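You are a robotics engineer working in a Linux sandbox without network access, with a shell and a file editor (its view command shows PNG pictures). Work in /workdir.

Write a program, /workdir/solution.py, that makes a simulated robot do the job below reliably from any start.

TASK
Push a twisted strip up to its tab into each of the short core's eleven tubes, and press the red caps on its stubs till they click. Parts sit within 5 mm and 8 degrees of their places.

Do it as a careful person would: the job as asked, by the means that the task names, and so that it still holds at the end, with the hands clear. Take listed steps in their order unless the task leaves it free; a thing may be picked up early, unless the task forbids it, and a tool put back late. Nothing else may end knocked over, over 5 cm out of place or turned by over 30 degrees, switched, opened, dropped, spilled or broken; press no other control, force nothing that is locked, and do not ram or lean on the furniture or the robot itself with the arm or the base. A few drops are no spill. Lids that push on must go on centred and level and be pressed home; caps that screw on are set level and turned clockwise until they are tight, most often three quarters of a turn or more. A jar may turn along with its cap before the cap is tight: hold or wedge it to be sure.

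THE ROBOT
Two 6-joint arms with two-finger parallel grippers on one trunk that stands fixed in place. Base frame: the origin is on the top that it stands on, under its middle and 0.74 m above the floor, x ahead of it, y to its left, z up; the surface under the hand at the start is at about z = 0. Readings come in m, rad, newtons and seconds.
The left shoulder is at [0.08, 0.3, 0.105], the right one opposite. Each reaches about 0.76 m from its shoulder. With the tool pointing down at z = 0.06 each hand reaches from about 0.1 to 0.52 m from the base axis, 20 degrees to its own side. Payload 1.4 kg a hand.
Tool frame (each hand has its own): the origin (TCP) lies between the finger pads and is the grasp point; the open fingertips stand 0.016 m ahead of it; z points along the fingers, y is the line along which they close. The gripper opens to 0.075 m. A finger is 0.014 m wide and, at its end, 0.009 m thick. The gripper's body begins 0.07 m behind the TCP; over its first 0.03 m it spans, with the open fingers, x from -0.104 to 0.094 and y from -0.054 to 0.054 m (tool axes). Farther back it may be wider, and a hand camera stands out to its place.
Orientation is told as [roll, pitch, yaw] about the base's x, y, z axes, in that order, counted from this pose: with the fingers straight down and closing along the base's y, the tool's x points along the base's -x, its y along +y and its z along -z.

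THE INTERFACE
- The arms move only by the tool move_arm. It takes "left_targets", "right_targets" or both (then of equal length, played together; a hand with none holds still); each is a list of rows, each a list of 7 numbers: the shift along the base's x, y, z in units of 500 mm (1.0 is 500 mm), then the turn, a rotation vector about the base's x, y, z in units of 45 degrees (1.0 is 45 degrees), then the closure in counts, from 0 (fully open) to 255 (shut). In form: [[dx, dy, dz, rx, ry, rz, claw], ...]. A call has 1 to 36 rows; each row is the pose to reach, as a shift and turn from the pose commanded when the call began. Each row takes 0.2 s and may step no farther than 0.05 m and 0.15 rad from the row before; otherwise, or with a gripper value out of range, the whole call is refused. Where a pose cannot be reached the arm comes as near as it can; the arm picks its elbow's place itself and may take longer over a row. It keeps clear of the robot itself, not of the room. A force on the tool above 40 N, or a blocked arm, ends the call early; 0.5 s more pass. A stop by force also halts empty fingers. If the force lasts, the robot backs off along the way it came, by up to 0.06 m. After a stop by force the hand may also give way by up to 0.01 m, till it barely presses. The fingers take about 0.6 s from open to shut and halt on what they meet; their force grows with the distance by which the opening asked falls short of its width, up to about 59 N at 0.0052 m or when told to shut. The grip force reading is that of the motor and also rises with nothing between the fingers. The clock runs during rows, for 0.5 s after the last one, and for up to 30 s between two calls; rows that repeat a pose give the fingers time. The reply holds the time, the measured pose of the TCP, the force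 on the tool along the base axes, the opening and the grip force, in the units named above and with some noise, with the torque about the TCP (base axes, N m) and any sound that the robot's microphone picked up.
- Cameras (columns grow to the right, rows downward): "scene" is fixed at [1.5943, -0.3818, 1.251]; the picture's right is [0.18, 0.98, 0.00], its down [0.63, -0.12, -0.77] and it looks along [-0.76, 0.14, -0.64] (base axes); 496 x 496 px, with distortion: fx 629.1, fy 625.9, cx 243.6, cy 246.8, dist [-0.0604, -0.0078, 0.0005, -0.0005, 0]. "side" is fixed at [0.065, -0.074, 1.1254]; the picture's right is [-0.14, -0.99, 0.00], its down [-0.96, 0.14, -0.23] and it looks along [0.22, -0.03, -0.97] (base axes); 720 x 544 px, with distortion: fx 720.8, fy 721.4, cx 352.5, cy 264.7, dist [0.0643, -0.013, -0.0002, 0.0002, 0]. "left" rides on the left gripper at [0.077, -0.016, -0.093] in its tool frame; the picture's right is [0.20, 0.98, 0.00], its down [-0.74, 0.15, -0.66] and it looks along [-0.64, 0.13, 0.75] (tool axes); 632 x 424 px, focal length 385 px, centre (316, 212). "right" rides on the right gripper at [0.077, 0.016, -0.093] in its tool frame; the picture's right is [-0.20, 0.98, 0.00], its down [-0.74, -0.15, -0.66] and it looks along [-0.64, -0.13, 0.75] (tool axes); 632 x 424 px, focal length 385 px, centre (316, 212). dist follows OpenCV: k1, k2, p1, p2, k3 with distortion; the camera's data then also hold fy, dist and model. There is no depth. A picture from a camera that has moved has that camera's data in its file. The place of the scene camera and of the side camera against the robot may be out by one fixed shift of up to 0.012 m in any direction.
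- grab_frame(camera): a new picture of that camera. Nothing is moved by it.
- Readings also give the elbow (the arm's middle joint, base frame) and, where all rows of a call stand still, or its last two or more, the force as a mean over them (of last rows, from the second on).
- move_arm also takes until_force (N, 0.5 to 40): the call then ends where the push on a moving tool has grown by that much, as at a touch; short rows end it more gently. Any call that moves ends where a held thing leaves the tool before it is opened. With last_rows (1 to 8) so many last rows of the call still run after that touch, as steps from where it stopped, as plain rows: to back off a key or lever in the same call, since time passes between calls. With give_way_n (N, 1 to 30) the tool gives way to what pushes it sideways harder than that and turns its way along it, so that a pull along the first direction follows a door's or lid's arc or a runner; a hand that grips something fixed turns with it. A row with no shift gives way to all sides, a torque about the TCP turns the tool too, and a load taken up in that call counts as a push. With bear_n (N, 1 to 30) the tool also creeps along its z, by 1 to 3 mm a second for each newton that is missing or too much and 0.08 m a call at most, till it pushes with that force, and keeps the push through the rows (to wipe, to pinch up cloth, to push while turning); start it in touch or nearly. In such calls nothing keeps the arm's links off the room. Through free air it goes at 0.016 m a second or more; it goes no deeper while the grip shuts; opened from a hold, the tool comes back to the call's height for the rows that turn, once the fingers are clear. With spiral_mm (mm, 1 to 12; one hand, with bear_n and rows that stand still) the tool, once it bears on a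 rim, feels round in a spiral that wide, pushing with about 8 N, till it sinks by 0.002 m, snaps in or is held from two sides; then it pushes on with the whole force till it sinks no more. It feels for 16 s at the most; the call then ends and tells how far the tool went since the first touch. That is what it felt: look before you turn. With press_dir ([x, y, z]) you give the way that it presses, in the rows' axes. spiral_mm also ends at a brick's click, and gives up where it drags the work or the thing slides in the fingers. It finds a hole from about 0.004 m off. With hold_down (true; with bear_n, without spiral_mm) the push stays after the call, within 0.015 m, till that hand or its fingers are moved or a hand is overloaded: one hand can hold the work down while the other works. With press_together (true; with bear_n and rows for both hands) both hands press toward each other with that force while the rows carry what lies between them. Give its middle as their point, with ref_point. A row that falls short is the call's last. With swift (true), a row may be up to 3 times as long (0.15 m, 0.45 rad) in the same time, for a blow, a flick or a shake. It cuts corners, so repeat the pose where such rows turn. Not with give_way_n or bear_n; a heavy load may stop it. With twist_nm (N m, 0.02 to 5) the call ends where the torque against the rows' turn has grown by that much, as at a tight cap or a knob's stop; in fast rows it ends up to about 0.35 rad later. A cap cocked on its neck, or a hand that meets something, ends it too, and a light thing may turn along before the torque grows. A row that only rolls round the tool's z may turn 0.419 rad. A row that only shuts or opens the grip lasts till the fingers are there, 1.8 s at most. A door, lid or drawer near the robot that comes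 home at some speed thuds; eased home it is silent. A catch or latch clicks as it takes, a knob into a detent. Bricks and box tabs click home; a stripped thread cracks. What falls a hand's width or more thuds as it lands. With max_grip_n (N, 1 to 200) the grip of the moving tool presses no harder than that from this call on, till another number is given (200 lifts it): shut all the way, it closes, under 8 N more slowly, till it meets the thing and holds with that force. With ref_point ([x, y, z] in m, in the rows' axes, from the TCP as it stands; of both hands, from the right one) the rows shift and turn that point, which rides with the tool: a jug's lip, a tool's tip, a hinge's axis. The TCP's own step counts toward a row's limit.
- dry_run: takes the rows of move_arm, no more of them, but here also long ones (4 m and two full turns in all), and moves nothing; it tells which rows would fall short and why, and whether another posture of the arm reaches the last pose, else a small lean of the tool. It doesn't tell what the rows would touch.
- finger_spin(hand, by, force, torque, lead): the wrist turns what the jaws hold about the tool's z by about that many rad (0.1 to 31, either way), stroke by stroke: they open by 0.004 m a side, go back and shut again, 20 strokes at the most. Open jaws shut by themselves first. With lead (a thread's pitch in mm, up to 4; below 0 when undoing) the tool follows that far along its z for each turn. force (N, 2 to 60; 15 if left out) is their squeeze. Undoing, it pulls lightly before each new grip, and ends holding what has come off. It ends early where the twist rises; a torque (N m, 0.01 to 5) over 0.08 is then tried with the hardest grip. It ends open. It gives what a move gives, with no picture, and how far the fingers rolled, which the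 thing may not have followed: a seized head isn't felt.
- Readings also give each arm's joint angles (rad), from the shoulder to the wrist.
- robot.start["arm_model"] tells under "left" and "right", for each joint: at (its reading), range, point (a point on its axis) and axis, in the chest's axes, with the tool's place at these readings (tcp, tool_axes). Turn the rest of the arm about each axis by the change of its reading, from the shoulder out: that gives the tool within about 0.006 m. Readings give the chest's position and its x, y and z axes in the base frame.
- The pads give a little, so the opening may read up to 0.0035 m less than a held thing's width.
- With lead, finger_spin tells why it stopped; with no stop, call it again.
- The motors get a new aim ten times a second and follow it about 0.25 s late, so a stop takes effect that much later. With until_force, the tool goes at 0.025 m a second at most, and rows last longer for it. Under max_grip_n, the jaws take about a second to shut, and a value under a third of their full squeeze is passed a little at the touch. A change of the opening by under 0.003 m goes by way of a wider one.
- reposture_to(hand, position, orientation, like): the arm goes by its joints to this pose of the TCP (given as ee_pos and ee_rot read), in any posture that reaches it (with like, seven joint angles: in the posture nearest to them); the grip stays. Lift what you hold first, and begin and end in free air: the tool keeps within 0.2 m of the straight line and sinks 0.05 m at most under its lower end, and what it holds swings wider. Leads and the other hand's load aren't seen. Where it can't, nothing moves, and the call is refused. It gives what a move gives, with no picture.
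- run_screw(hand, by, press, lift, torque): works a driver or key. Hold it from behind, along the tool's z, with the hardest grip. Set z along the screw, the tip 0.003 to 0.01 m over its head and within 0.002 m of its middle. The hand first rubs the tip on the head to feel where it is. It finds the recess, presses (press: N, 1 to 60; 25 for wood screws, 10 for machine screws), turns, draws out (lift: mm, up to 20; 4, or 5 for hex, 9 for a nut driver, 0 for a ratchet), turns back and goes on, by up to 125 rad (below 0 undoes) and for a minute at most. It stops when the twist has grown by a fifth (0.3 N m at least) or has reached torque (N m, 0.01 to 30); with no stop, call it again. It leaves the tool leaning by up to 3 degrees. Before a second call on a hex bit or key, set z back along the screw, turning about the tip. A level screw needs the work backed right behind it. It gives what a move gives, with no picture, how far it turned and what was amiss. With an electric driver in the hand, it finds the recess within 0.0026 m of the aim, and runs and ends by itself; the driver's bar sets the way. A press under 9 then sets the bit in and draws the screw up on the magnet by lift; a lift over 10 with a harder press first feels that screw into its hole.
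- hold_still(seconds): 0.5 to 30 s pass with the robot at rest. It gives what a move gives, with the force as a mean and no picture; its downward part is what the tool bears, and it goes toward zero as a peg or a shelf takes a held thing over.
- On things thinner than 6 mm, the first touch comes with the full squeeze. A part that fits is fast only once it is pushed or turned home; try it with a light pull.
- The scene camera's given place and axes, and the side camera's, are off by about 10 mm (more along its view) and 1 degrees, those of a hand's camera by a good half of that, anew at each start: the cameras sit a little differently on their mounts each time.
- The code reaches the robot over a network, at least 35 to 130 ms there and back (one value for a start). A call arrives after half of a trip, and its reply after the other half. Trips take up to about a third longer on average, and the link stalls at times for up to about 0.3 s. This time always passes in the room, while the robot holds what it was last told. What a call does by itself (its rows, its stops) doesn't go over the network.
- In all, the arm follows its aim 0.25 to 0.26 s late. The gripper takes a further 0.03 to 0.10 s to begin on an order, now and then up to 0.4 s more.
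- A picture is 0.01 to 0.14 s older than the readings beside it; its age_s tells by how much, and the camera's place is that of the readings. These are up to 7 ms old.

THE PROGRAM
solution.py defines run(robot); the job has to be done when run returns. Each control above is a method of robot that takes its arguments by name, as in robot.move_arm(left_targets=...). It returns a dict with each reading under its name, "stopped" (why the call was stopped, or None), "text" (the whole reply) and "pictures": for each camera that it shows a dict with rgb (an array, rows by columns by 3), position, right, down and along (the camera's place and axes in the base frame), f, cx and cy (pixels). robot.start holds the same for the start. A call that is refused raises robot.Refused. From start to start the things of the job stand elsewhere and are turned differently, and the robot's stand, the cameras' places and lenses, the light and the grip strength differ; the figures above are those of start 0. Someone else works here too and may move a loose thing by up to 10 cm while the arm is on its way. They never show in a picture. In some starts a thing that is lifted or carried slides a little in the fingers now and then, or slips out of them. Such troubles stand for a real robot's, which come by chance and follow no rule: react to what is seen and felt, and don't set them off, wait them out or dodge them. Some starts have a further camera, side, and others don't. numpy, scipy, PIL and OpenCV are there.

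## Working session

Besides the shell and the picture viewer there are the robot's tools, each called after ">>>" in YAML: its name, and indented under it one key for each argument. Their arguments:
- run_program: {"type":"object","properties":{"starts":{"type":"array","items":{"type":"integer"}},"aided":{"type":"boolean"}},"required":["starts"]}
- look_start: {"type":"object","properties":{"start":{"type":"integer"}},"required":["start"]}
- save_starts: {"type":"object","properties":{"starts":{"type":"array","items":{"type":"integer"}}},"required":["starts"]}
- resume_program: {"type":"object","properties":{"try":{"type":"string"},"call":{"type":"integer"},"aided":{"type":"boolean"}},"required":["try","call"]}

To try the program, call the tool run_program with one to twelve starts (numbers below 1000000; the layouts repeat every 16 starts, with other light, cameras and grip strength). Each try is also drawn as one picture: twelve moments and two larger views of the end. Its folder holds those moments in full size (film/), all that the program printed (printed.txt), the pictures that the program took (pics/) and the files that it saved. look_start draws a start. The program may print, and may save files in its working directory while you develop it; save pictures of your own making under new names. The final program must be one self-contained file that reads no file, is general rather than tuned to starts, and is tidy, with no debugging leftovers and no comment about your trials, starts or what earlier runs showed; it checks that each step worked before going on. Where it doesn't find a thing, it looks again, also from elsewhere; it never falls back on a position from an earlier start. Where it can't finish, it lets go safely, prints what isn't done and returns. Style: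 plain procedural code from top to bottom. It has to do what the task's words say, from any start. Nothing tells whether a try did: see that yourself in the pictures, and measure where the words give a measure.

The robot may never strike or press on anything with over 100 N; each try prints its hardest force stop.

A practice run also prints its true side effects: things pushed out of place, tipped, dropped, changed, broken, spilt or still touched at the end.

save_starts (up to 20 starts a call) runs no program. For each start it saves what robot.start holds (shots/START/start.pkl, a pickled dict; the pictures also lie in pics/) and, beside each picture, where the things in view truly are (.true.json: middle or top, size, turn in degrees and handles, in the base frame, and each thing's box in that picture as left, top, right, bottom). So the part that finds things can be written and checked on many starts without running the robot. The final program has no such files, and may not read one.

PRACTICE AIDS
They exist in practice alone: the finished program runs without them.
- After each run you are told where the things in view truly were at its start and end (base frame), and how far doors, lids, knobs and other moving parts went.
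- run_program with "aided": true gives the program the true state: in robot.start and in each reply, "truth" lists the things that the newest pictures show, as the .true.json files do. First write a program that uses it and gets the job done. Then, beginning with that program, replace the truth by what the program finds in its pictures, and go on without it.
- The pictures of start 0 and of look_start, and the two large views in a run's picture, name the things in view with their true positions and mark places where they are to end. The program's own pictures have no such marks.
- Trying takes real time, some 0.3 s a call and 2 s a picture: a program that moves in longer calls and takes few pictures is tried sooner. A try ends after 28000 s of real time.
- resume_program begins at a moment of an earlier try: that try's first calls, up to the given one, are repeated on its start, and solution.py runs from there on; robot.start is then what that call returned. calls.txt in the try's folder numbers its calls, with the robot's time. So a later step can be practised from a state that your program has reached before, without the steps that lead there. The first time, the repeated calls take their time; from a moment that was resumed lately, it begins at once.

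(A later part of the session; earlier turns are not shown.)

>>> run_program:
  starts: [225,227,229,231,232,234,237,238,239,240,242,244]

```text
start 225: the program ran to its end; ended at 1587 s after 996 calls; force stops 0; side effects: none; picture: runs/051_start225/film.png
truly, at the start (base frame, m): tabbed strip middle [0.324, 0.162, 0.029], turned 119.0 degrees; tabbed strip middle [0.276, 0.272, 0.024], turned 25.0 degrees; tabbed strip middle [0.332, 0.363, 0.009], turned 12.0 degrees; tabbed strip middle [0.345, -0.107, 0.009], turned -84.0 degrees; tabbed strip middle [0.238, 0.045, 0.009], turned 20.0 degrees; tabbed strip middle [0.22, -0.066, 0.01], turned 12.0 degrees; tabbed strip middle [0.211, -0.21, 0.01], turned 141.0 degrees; tabbed strip middle [0.359, -0.357, 0.03], turned 0.0 degrees; tabbed strip middle [0.359, -0.39, 0.03], turned 0.0 degrees; tabbed strip middle [0.363, -0.518, 0.011], turned 113.0 degrees; tabbed strip middle [0.205, -0.342, 0.01], turned 42.0 degrees; red dust cap middle [0.448, 0.174, 0.01], turned -25.0 degrees; red dust cap middle [0.234, -0.117, 0.01], turned 1.0 degrees; leaflet middle [0.633, -0.081, 0.133], turned -91.0 degrees
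truly, at the end (base frame, m): tabbed strip middle [0.407, -0.05, 0.043], turned 0.0 degrees; tabbed strip middle [0.409, 0.006, 0.043], turned 0.0 degrees; tabbed strip middle [0.409, -0.077, 0.043], turned 1.0 degrees; tabbed strip middle [0.408, 0.035, 0.043], turned 1.0 degrees; tabbed strip middle [0.409, -0.133, 0.043], turned 1.0 degrees; tabbed strip middle [0.409, -0.16, 0.043], turned 0.0 degrees; tabbed strip middle [0.409, -0.245, 0.043], turned 0.0 degrees; tabbed strip middle [0.409, -0.189, 0.043], turned 0.0 degrees; tabbed strip middle [0.409, -0.216, 0.043], turned 0.0 degrees; tabbed strip middle [0.409, -0.105, 0.043], turned 1.0 degrees; tabbed strip middle [0.407, -0.021, 0.043], turned -1.0 degrees; red dust cap middle [0.415, -0.24, 0.081], turned -48.0 degrees; red dust cap middle [0.415, 0.03, 0.081], turned 12.0 degrees

start 227: the program ran to its end; ended at 1778 s after 1005 calls; force stops 0; side effects: none; picture: runs/051_start227/film.png
truly, at the start (base frame, m): tabbed strip middle [0.282, 0.034, 0.009], turned 175.0 degrees; tabbed strip middle [0.257, 0.003, 0.009], turned -18.0 degrees; tabbed strip middle [0.285, 0.257, 0.027], turned -24.0 degrees; tabbed strip middle [0.344, 0.415, 0.009], turned -33.0 degrees; tabbed strip middle [0.191, 0.168, 0.009], turned -149.0 degrees; tabbed strip middle [0.359, 0.162, 0.03], turned 0.0 degrees; tabbed strip middle [0.359, -0.274, 0.03], turned 0.0 degrees; tabbed strip middle [0.207, -0.321, 0.013], turned 146.0 degrees; tabbed strip middle [0.221, -0.136, 0.01], turned -63.0 degrees; tabbed strip middle [0.322, -0.163, 0.009], turned 91.0 degrees; tabbed strip middle [0.325, -0.483, 0.01], turned -9.0 degrees; red dust cap middle [0.339, -0.087, 0.01], turned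 -2.0 degrees; red dust cap middle [0.293, -0.222, 0.01], turned 101.0 degrees; leaflet middle [0.632, -0.05, 0.133], turned -89.0 degrees
truly, at the end (base frame, m): tabbed strip middle [0.409, -0.111, 0.043], turned 0.0 degrees; tabbed strip middle [0.407, 0.057, 0.043], turned 1.0 degrees; tabbed strip middle [0.409, 0.085, 0.043], turned 0.0 degrees; tabbed strip middle [0.408, -0.054, 0.043], turned 0.0 degrees; tabbed strip middle [0.409, 0.029, 0.043], turned 1.0 degrees; tabbed strip middle [0.409, -0.083, 0.043], turned -1.0 degrees; tabbed strip middle [0.409, -0.195, 0.043], turned 1.0 degrees; tabbed strip middle [0.406, 0.001, 0.043], turned 1.0 degrees; tabbed strip middle [0.406, -0.139, 0.043], turned 1.0 degrees; tabbed strip middle [0.409, -0.027, 0.043], turned 1.0 degrees; tabbed strip middle [0.409, -0.168, 0.043], turned 0.0 degrees; red dust cap middle [0.363, -0.085, 0.01], turned -5.0 degrees; red dust cap middle [0.415, 0.08, 0.081], turned 34.0 degrees
Not done: the right stub has no cap.

start 229: the program ran to its end; ended at 1359 s after 829 calls; force stops 0; side effects: none; picture: runs/051_start229/film.png
truly, at the start (base frame, m): tabbed strip middle [0.309, 0.477, 0.03], turned 0.0 degrees; tabbed strip middle [0.182, 0.242, 0.009], turned -100.0 degrees; tabbed strip middle [0.309, 0.411, 0.03], turned 0.0 degrees; tabbed strip middle [0.186, 0.412, 0.009], turned 90.0 degrees; tabbed strip middle [0.228, 0.544, 0.009], turned 6.0 degrees; tabbed strip middle [0.292, 0.054, 0.009], turned -95.0 degrees; tabbed strip middle [0.162, 0.034, 0.009], turned -32.0 degrees; tabbed strip middle [0.173, -0.091, 0.01], turned -160.0 degrees; tabbed strip middle [0.201, -0.136, 0.019], turned -13.0 degrees; tabbed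 strip middle [0.307, -0.347, 0.01], turned 45.0 degrees; tabbed strip middle [0.309, -0.256, 0.03], turned 0.0 degrees; red dust cap middle [0.167, 0.055, 0.01], turned 141.0 degrees; red dust cap middle [0.287, 0.182, 0.01], turned -26.0 degrees; leaflet middle [0.579, 0.076, 0.133], turned -91.0 degrees
truly, at the end (base frame, m): tabbed strip middle [0.359, 0.207, 0.043], turned -1.0 degrees; tabbed strip middle [0.359, 0.095, 0.043], turned -1.0 degrees; tabbed strip middle [0.359, 0.179, 0.043], turned -1.0 degrees; tabbed strip middle [0.358, -0.017, 0.043], turned -1.0 degrees; tabbed strip middle [0.359, 0.235, 0.043], turned 0.0 degrees; tabbed strip middle [0.359, 0.151, 0.043], turned -1.0 degrees; tabbed strip middle [0.359, -0.045, 0.043], turned -1.0 degrees; tabbed strip middle [0.359, 0.124, 0.043], turned -1.0 degrees; tabbed strip middle [0.359, 0.011, 0.043], turned 1.0 degrees; tabbed strip middle [0.358, 0.067, 0.043], turned 1.0 degrees; tabbed strip middle [0.359, 0.039, 0.043], turned -1.0 degrees; red dust cap middle [0.365, 0.23, 0.081], turned 170.0 degrees; red dust cap middle [0.365, -0.04, 0.081], turned 1.0 degrees; leaflet middle [0.579, 0.076, 0.133], turned -91.0 degrees

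start 231: the program ran to its end; ended at 1511 s after 933 calls; force stops 0; side effects: none; picture: runs/051_start231/film.png
truly, at the start (base frame, m): tabbed strip middle [0.194, 0.126, 0.009], turned 91.0 degrees; tabbed strip middle [0.325, 0.272, 0.012], turned -51.0 degrees; tabbed strip middle [0.359, 0.161, 0.03], turned 0.0 degrees; tabbed strip middle [0.347, 0.008, 0.015], turned 89.0 degrees; tabbed strip middle [0.255, -0.155, 0.009], turned -155.0 degrees; tabbed strip middle [0.238, -0.017, 0.009], turned 97.0 degrees; tabbed strip middle [0.191, -0.378, 0.009], turned -3.0 degrees; tabbed strip middle [0.359, -0.407, 0.03], turned 0.0 degrees; tabbed strip middle [0.253, -0.255, 0.01], turned 3.0 degrees; tabbed strip middle [0.359, -0.473, 0.03], turned 0.0 degrees; tabbed strip middle [0.405, -0.565, 0.009], turned 46.0 degrees; red dust cap middle [0.133, -0.098, 0.01], turned 2.0 degrees; red dust cap middle [0.289, -0.303, 0.01], turned 29.0 degrees; leaflet middle [0.635, -0.147, 0.133], turned -90.0 degrees
truly, at the end (base frame, m): tabbed strip middle [0.409, -0.156, 0.043], turned 0.0 degrees; tabbed strip middle [0.409, -0.128, 0.043], turned 0.0 degrees; tabbed strip middle [0.409, -0.071, 0.043], turned 0.0 degrees; tabbed strip middle [0.409, -0.015, 0.043], turned 0.0 degrees; tabbed strip middle [0.409, -0.1, 0.043], turned 0.0 degrees; tabbed strip middle [0.409, -0.295, 0.043], turned 0.0 degrees; tabbed strip middle [0.409, -0.043, 0.043], turned 0.0 degrees; tabbed strip middle [0.409, -0.239, 0.043], turned 0.0 degrees; tabbed strip middle [0.409, -0.183, 0.043], turned 0.0 degrees; tabbed strip middle [0.409, -0.267, 0.043], turned 0.0 degrees; tabbed strip middle [0.409, -0.212, 0.043], turned 0.0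 degrees; red dust cap middle [0.415, -0.29, 0.081], turned -28.0 degrees; red dust cap middle [0.415, -0.02, 0.081], turned 30.0 degrees; leaflet middle [0.635, -0.147, 0.133], turned -90.0 degrees

start 232: the program ran to its end; ended at 1877 s after 1093 calls; force stops 2, the hardest at 43 N; side effects: none; picture: runs/051_start232/film.png
truly, at the start (base frame, m): tabbed strip middle [0.279, 0.099, 0.015], turned -100.0 degrees; tabbed strip middle [0.309, 0.244, 0.03], turned 0.0 degrees; tabbed strip middle [0.309, 0.211, 0.03], turned 0.0 degrees; tabbed strip middle [0.127, 0.029, 0.009], turned 95.0 degrees; tabbed strip middle [0.259, -0.065, 0.009], turned -117.0 degrees; tabbed strip middle [0.304, 0.323, 0.009], turned 169.0 degrees; tabbed strip middle [0.198, -0.434, 0.01], turned -90.0 degrees; tabbed strip middle [0.226, -0.226, 0.01], turned 32.0 degrees; tabbed strip middle [0.309, -0.39, 0.03], turned 0.0 degrees; tabbed strip middle [0.309, -0.423, 0.03], turned 0.0 degrees; tabbed strip middle [0.344, -0.528, 0.01], turned -178.0 degrees; red dust cap middle [0.171, 0.199, 0.01], turned -179.0 degrees; red dust cap middle [0.24, -0.053, 0.01], turned -10.0 degrees; leaflet middle [0.576, -0.121, 0.133], turned -92.0 degrees
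truly, at the end (base frame, m): tabbed strip middle [0.359, 0.035, 0.043], turned 0.0 degrees; tabbed strip middle [0.359, -0.049, 0.043], turned 0.0 degrees; tabbed strip middle [0.359, -0.077, 0.043], turned 0.0 degrees; tabbed strip middle [0.359, -0.244, 0.043], turned 0.0 degrees; tabbed strip middle [0.359, -0.021, 0.043], turned -1.0 degrees; tabbed strip middle [0.358, 0.006, 0.043], turned 0.0 degrees; tabbed strip middle [0.359, -0.217, 0.043], turned 1.0 degrees; tabbed strip middle [0.359, -0.161, 0.043], turned 1.0 degrees; tabbed strip middle [0.359, -0.133, 0.043], turned 1.0 degrees; tabbed strip middle [0.359, -0.189, 0.043], turned 0.0 degrees; tabbed strip middle [0.359, -0.105, 0.043], turned 1.0 degrees; red dust cap middle [0.365, 0.03, 0.081], turned 160.0 degrees; red dust cap middle [0.365, -0.24, 0.081], turned 40.0 degrees; leaflet middle [0.576, -0.121, 0.133], turned -92.0 degrees

start 234: the program ran to its end; ended at 1771 s after 914 calls; force stops 0; side effects: none; picture: runs/051_start234/film.png
truly, at the start (base frame, m): tabbed strip middle [0.206, 0.36, 0.009], turned -103.0 degrees; tabbed strip middle [0.353, 0.342, 0.009], turned -1.0 degrees; tabbed strip middle [0.162, 0.148, 0.009], turned 86.0 degrees; tabbed strip middle [0.365, 0.214, 0.026], turned 178.0 degrees; tabbed strip middle [0.309, 0.145, 0.03], turned 0.0 degrees; tabbed strip middle [0.309, 0.112, 0.03], turned 0.0 degrees; tabbed strip middle [0.145, -0.037, 0.009], turned 152.0 degrees; tabbed strip middle [0.204, -0.111, 0.009], turned 167.0 degrees; tabbed strip middle [0.267, -0.031, 0.01], turned 104.0 degrees; tabbed strip middle [0.236, -0.237, 0.01], turned 44.0 degrees; tabbed strip middle [0.303, -0.541, 0.01], turned -163.0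 degrees; red dust cap middle [0.158, -0.08, 0.01], turned 65.0 degrees; red dust cap middle [0.251, -0.158, 0.01], turned 162.0 degrees; leaflet middle [0.586, -0.112, 0.133], turned -90.0 degrees
truly, at the end (base frame, m): tabbed strip middle [0.358, -0.049, 0.043], turned 0.0 degrees; tabbed strip middle [0.359, -0.077, 0.043], turned 0.0 degrees; tabbed strip middle [0.359, -0.189, 0.043], turned 0.0 degrees; tabbed strip middle [0.359, 0.036, 0.043], turned 0.0 degrees; tabbed strip middle [0.357, -0.105, 0.043], turned 0.0 degrees; tabbed strip middle [0.359, -0.217, 0.043], turned 0.0 degrees; tabbed strip middle [0.357, 0.007, 0.043], turned 1.0 degrees; tabbed strip middle [0.358, -0.161, 0.043], turned 0.0 degrees; tabbed strip middle [0.356, -0.021, 0.043], turned 0.0 degrees; tabbed strip middle [0.359, -0.245, 0.043], turned 0.0 degrees; tabbed strip middle [0.359, -0.133, 0.043], turned 0.0 degrees; red dust cap middle [0.365, -0.24, 0.081], turned -12.0 degrees; red dust cap middle [0.365, 0.03, 0.081], turned -158.0 degrees; leaflet middle [0.586, -0.112, 0.133], turned -90.0 degrees

start 237: the program ran to its end; ended at 1853 s after 1064 calls; force stops 0; side effects: none; picture: runs/051_start237/film.png
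truly, at the start (base frame, m): tabbed strip middle [0.355, 0.282, 0.009], turned -1.0 degrees; tabbed strip middle [0.368, 0.306, 0.009], turned 173.0 degrees; tabbed strip middle [0.359, 0.161, 0.03], turned 0.0 degrees; tabbed strip middle [0.194, 0.002, 0.009], turned -6.0 degrees; tabbed strip middle [0.359, 0.095, 0.03], turned 0.0 degrees; tabbed strip middle [0.359, 0.062, 0.03], turned 0.0 degrees; tabbed strip middle [0.242, -0.391, 0.009], turned -90.0 degrees; tabbed strip middle [0.228, -0.137, 0.009], turned 130.0 degrees; tabbed strip middle [0.268, -0.292, 0.009], turned -161.0 degrees; tabbed strip middle [0.359, -0.415, 0.018], turned -94.0 degrees; tabbed strip middle [0.393, -0.585, 0.01], turned -164.0 degrees; red dust cap middle [0.179, 0.03, 0.01], turned 28.0 degrees; red dust cap middle [0.332, -0.141, 0.01], turned -130.0 degrees; leaflet middle [0.627, -0.177, 0.133], turned -92.0 degrees
truly, at the end (base frame, m): tabbed strip middle [0.409, -0.1, 0.043], turned 0.0 degrees; tabbed strip middle [0.409, -0.183, 0.043], turned 0.0 degrees; tabbed strip middle [0.409, -0.071, 0.043], turned 1.0 degrees; tabbed strip middle [0.408, -0.015, 0.043], turned 0.0 degrees; tabbed strip middle [0.408, -0.155, 0.043], turned 0.0 degrees; tabbed strip middle [0.409, -0.267, 0.043], turned 0.0 degrees; tabbed strip middle [0.409, -0.295, 0.043], turned 0.0 degrees; tabbed strip middle [0.409, -0.127, 0.043], turned 1.0 degrees; tabbed strip middle [0.408, -0.239, 0.043], turned 0.0 degrees; tabbed strip middle [0.409, -0.043, 0.043], turned 1.0 degrees; tabbed strip middle [0.409, -0.211, 0.043], turned 0.0 degrees; red dust cap middle [0.415, -0.02, 0.081], turned 105.0 degrees; red dust cap middle [0.415, -0.29, 0.081], turned -150.0 degrees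; leaflet middle [0.627, -0.177, 0.133], turned -92.0 degrees

start 238: the program ran to its end; ended at 1373 s after 768 calls; force stops 0; side effects: none; picture: runs/051_start238/film.png
truly, at the start (base frame, m): tabbed strip middle [0.359, 0.377, 0.03], turned 0.0 degrees; tabbed strip middle [0.359, 0.344, 0.03], turned 0.0 degrees; tabbed strip middle [0.295, 0.472, 0.009], turned 81.0 degrees; tabbed strip middle [0.359, 0.278, 0.03], turned 0.0 degrees; tabbed strip middle [0.217, 0.075, 0.009], turned -118.0 degrees; tabbed strip middle [0.248, 0.301, 0.009], turned -91.0 degrees; tabbed strip middle [0.177, -0.194, 0.009], turned -154.0 degrees; tabbed strip middle [0.413, -0.399, 0.009], turned 13.0 degrees; tabbed strip middle [0.303, -0.082, 0.01], turned 42.0 degrees; tabbed strip middle [0.359, -0.323, 0.03], turned 0.0 degrees; tabbed strip middle [0.359, -0.356, 0.03], turned 0.0 degrees; red dust cap middle [0.287, -0.048, 0.01], turned -115.0 degrees; red dust cap middle [0.301, 0.007, 0.01], turned -5.0 degrees; leaflet middle [0.636, -0.007, 0.133], turned -90.0 degrees
truly, at the end (base frame, m): tabbed strip middle [0.409, 0.107, 0.043], turned 0.0 degrees; tabbed strip middle [0.409, 0.08, 0.043], turned 0.0 degrees; tabbed strip middle [0.407, -0.145, 0.043], turned 0.0 degrees; tabbed strip middle [0.409, 0.051, 0.043], turned 0.0 degrees; tabbed strip middle [0.409, 0.023, 0.043], turned 0.0 degrees; tabbed strip middle [0.409, -0.117, 0.043], turned 0.0 degrees; tabbed strip middle [0.409, -0.089, 0.043], turned 0.0 degrees; tabbed strip middle [0.409, -0.061, 0.043], turned 0.0 degrees; tabbed strip middle [0.409, 0.136, 0.043], turned 0.0 degrees; tabbed strip middle [0.409, -0.005, 0.043], turned 0.0 degrees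; tabbed strip middle [0.409, -0.034, 0.043], turned 0.0 degrees; red dust cap middle [0.415, -0.14, 0.081], turned -145.0 degrees; red dust cap middle [0.415, 0.13, 0.081], turned 33.0 degrees

start 239: the program ran to its end; ended at 1429 s after 832 calls; force stops 0; side effects: none; picture: runs/051_start239/film.png
truly, at the start (base frame, m): tabbed strip middle [0.327, 0.544, 0.009], turned 29.0 degrees; tabbed strip middle [0.294, 0.228, 0.009], turned -4.0 degrees; tabbed strip middle [0.359, 0.361, 0.03], turned 0.0 degrees; tabbed strip middle [0.226, 0.156, 0.009], turned -17.0 degrees; tabbed strip middle [0.359, 0.295, 0.03], turned 0.0 degrees; tabbed strip middle [0.216, 0.334, 0.009], turned -71.0 degrees; tabbed strip middle [0.201, 0.045, 0.009], turned 170.0 degrees; tabbed strip middle [0.275, -0.176, 0.023], turned 168.0 degrees; tabbed strip middle [0.363, -0.411, 0.01], turned -84.0 degrees; tabbed strip middle [0.226, -0.275, 0.009], turned -112.0 degrees; tabbed strip middle [0.289, -0.098, 0.009], turned -154.0 degrees; red dust cap middle [0.301, 0.182, 0.01], turned 83.0 degrees; red dust cap middle [0.27, 0.004, 0.01], turned 121.0 degrees; leaflet middle [0.639, 0.045, 0.133], turned -90.0 degrees
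truly, at the end (base frame, m): tabbed strip middle [0.408, 0.017, 0.043], turned 0.0 degrees; tabbed strip middle [0.409, 0.073, 0.043], turned -1.0 degrees; tabbed strip middle [0.409, 0.185, 0.043], turned 1.0 degrees; tabbed strip middle [0.409, 0.101, 0.043], turned 0.0 degrees; tabbed strip middle [0.408, 0.129, 0.043], turned 0.0 degrees; tabbed strip middle [0.409, 0.157, 0.043], turned -1.0 degrees; tabbed strip middle [0.409, -0.095, 0.043], turned 0.0 degrees; tabbed strip middle [0.408, -0.011, 0.043], turned 0.0 degrees; tabbed strip middle [0.409, 0.045, 0.043], turned 0.0 degrees; tabbed strip middle [0.407, -0.039, 0.043], turned 0.0 degrees; tabbed strip middle [0.409, -0.067, 0.043], turned 0.0 degrees; red dust cap middle [0.415, 0.18, 0.081], turned 84.0 degrees; red dust cap middle [0.415, -0.09, 0.081], turned 147.0 degrees

start 240: the program ran to its end; ended at 1207 s after 728 calls; force stops 0; side effects: none; picture: runs/051_start240/film.png
truly, at the start (base frame, m): tabbed strip middle [0.434, 0.103, 0.024], turned 20.0 degrees; tabbed strip middle [0.198, 0.213, 0.009], turned 90.0 degrees; tabbed strip middle [0.321, 0.34, 0.009], turned 169.0 degrees; tabbed strip middle [0.306, -0.035, 0.009], turned -60.0 degrees; tabbed strip middle [0.158, 0.006, 0.009], turned 35.0 degrees; tabbed strip middle [0.264, 0.254, 0.017], turned 81.0 degrees; tabbed strip middle [0.381, -0.324, 0.03], turned 10.0 degrees; tabbed strip middle [0.349, -0.541, 0.01], turned -138.0 degrees; tabbed strip middle [0.359, -0.39, 0.03], turned 0.0 degrees; tabbed strip middle [0.359, -0.423, 0.03], turned 0.0 degrees; tabbed strip middle [0.212, -0.332, 0.01], turned 53.0 degrees; red dust cap middle [0.166, -0.22, 0.01], turned 118.0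 degrees; red dust cap middle [0.166, -0.064, 0.01], turned 99.0 degrees; leaflet middle [0.633, -0.108, 0.133], turned -90.0 degrees
truly, at the end (base frame, m): tabbed strip middle [0.409, -0.021, 0.043], turned 0.0 degrees; tabbed strip middle [0.409, -0.077, 0.043], turned 0.0 degrees; tabbed strip middle [0.409, 0.034, 0.043], turned 0.0 degrees; tabbed strip middle [0.409, -0.246, 0.043], turned 0.0 degrees; tabbed strip middle [0.409, -0.106, 0.043], turned 0.0 degrees; tabbed strip middle [0.408, -0.049, 0.043], turned 0.0 degrees; tabbed strip middle [0.409, 0.006, 0.043], turned 0.0 degrees; tabbed strip middle [0.409, -0.161, 0.043], turned 0.0 degrees; tabbed strip middle [0.409, -0.19, 0.043], turned 0.0 degrees; tabbed strip middle [0.409, -0.218, 0.043], turned 0.0 degrees; tabbed strip middle [0.409, -0.132, 0.043], turned -1.0 degrees; red dust cap middle [0.415, -0.24, 0.081], turned 132.0 degrees; red dust cap middle [0.415, 0.03, 0.081], turned 88.0 degrees

start 242: the program ran to its end; ended at 1682 s after 917 calls; force stops 0; side effects: none; picture: runs/051_start242/film.png
truly, at the start (base frame, m): tabbed strip middle [0.407, 0.327, 0.03], turned -4.0 degrees; tabbed strip middle [0.366, 0.401, 0.009], turned 165.0 degrees; tabbed strip middle [0.265, -0.053, 0.009], turned -147.0 degrees; tabbed strip middle [0.359, 0.228, 0.03], turned 0.0 degrees; tabbed strip middle [0.221, 0.14, 0.009], turned 99.0 degrees; tabbed strip middle [0.359, 0.162, 0.03], turned 0.0 degrees; tabbed strip middle [0.359, -0.274, 0.03], turned 0.0 degrees; tabbed strip middle [0.359, -0.307, 0.03], turned 0.0 degrees; tabbed strip middle [0.405, -0.493, 0.009], turned 54.0 degrees; tabbed strip middle [0.215, -0.236, 0.009], turned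 -116.0 degrees; tabbed strip middle [0.302, -0.177, 0.01], turned 101.0 degrees; red dust cap middle [0.197, 0.104, 0.01], turned -86.0 degrees; red dust cap middle [0.281, -0.212, 0.01], turned 73.0 degrees; leaflet middle [0.635, -0.072, 0.133], turned -91.0 degrees
truly, at the end (base frame, m): tabbed strip middle [0.409, -0.055, 0.043], turned 0.0 degrees; tabbed strip middle [0.409, 0.001, 0.043], turned 1.0 degrees; tabbed strip middle [0.409, -0.14, 0.043], turned 0.0 degrees; tabbed strip middle [0.408, -0.083, 0.043], turned 0.0 degrees; tabbed strip middle [0.409, 0.028, 0.043], turned 0.0 degrees; tabbed strip middle [0.409, -0.112, 0.043], turned 0.0 degrees; tabbed strip middle [0.409, -0.167, 0.043], turned 0.0 degrees; tabbed strip middle [0.409, -0.196, 0.043], turned 0.0 degrees; tabbed strip middle [0.446, -0.184, 0.075], turned 121.0 degrees; tabbed strip middle [0.409, -0.027, 0.043], turned 1.0 degrees; tabbed strip middle [0.409, 0.057, 0.043], turned 0.0 degrees; red dust cap middle [0.415, 0.08, 0.081], turned -55.0 degrees; red dust cap middle [0.415, -0.19, 0.081], turned 59.0 degrees
Not done: tube 1 from the left has no strip.

start 244: the program ran to its end; ended at 1357 s after 779 calls; force stops 0; side effects: none; picture: runs/051_start244/film.png
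truly, at the start (base frame, m): tabbed strip middle [0.359, 0.377, 0.03], turned 0.0 degrees; tabbed strip middle [0.359, 0.344, 0.03], turned 0.0 degrees; tabbed strip middle [0.326, 0.483, 0.009], turned 49.0 degrees; tabbed strip middle [0.216, 0.361, 0.009], turned 91.0 degrees; tabbed strip middle [0.281, 0.038, 0.009], turned -15.0 degrees; tabbed strip middle [0.191, 0.169, 0.009], turned 61.0 degrees; tabbed strip middle [0.291, -0.174, 0.01], turned -178.0 degrees; tabbed strip middle [0.359, -0.257, 0.03], turned 0.0 degrees; tabbed strip middle [0.303, -0.083, 0.01], turned -129.0 degrees; tabbed strip middle [0.347, -0.412, 0.01], turned 6.0 degrees; tabbed strip middle [0.359, -0.356, 0.03], turned 0.0 degrees; red dust cap middle [0.33, 0.121, 0.01], turned -37.0 degrees; red dust cap middle [0.2, -0.138, 0.01], turned 11.0 degrees; leaflet middle [0.639, -0.005, 0.133], turned -90.0 degrees
truly, at the end (base frame, m): tabbed strip middle [0.409, 0.079, 0.043], turned 0.0 degrees; tabbed strip middle [0.409, 0.051, 0.043], turned 0.0 degrees; tabbed strip middle [0.408, 0.107, 0.043], turned 0.0 degrees; tabbed strip middle [0.409, 0.024, 0.043], turned 0.0 degrees; tabbed strip middle [0.409, 0.135, 0.043], turned 0.0 degrees; tabbed strip middle [0.409, -0.004, 0.043], turned 0.0 degrees; tabbed strip middle [0.409, -0.144, 0.043], turned 0.0 degrees; tabbed strip middle [0.409, -0.033, 0.043], turned 0.0 degrees; tabbed strip middle [0.409, -0.117, 0.043], turned 0.0 degrees; tabbed strip middle [0.407, -0.061, 0.043], turned 0.0 degrees; tabbed strip middle [0.409, -0.088, 0.043], turned 0.0 degrees; red dust cap middle [0.415, 0.13, 0.081], turned -54.0 degrees; red dust cap middle [0.415, -0.14, 0.081], turned -35.0 degrees
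```

```bash
cd /workdir; cp solution.py dev/final051.py; mkdir -p dev/bak051; cp dev/p[0-9]*_*.py dev/bak051/; ls runs/051_start227 ; ls runs/051_start227/pics | wc -l; head -3 runs/051_start227/calls.txt | cut -c1-250; grep -n -i -E "thud|left the tool|slip|stop" runs/051_start227/calls.txt | cut -c1-200 | head; echo; grep -n -i -E "thud|left the tool|slip|stop" runs/051_start242/calls.txt | cut -c1-200 | head
```

```text
calls.txt
film
film.png
pics
printed.txt
solution.py
336
1 1.8 s move_arm
2 4.2 s move_arm
3 6.6 s move_arm
```

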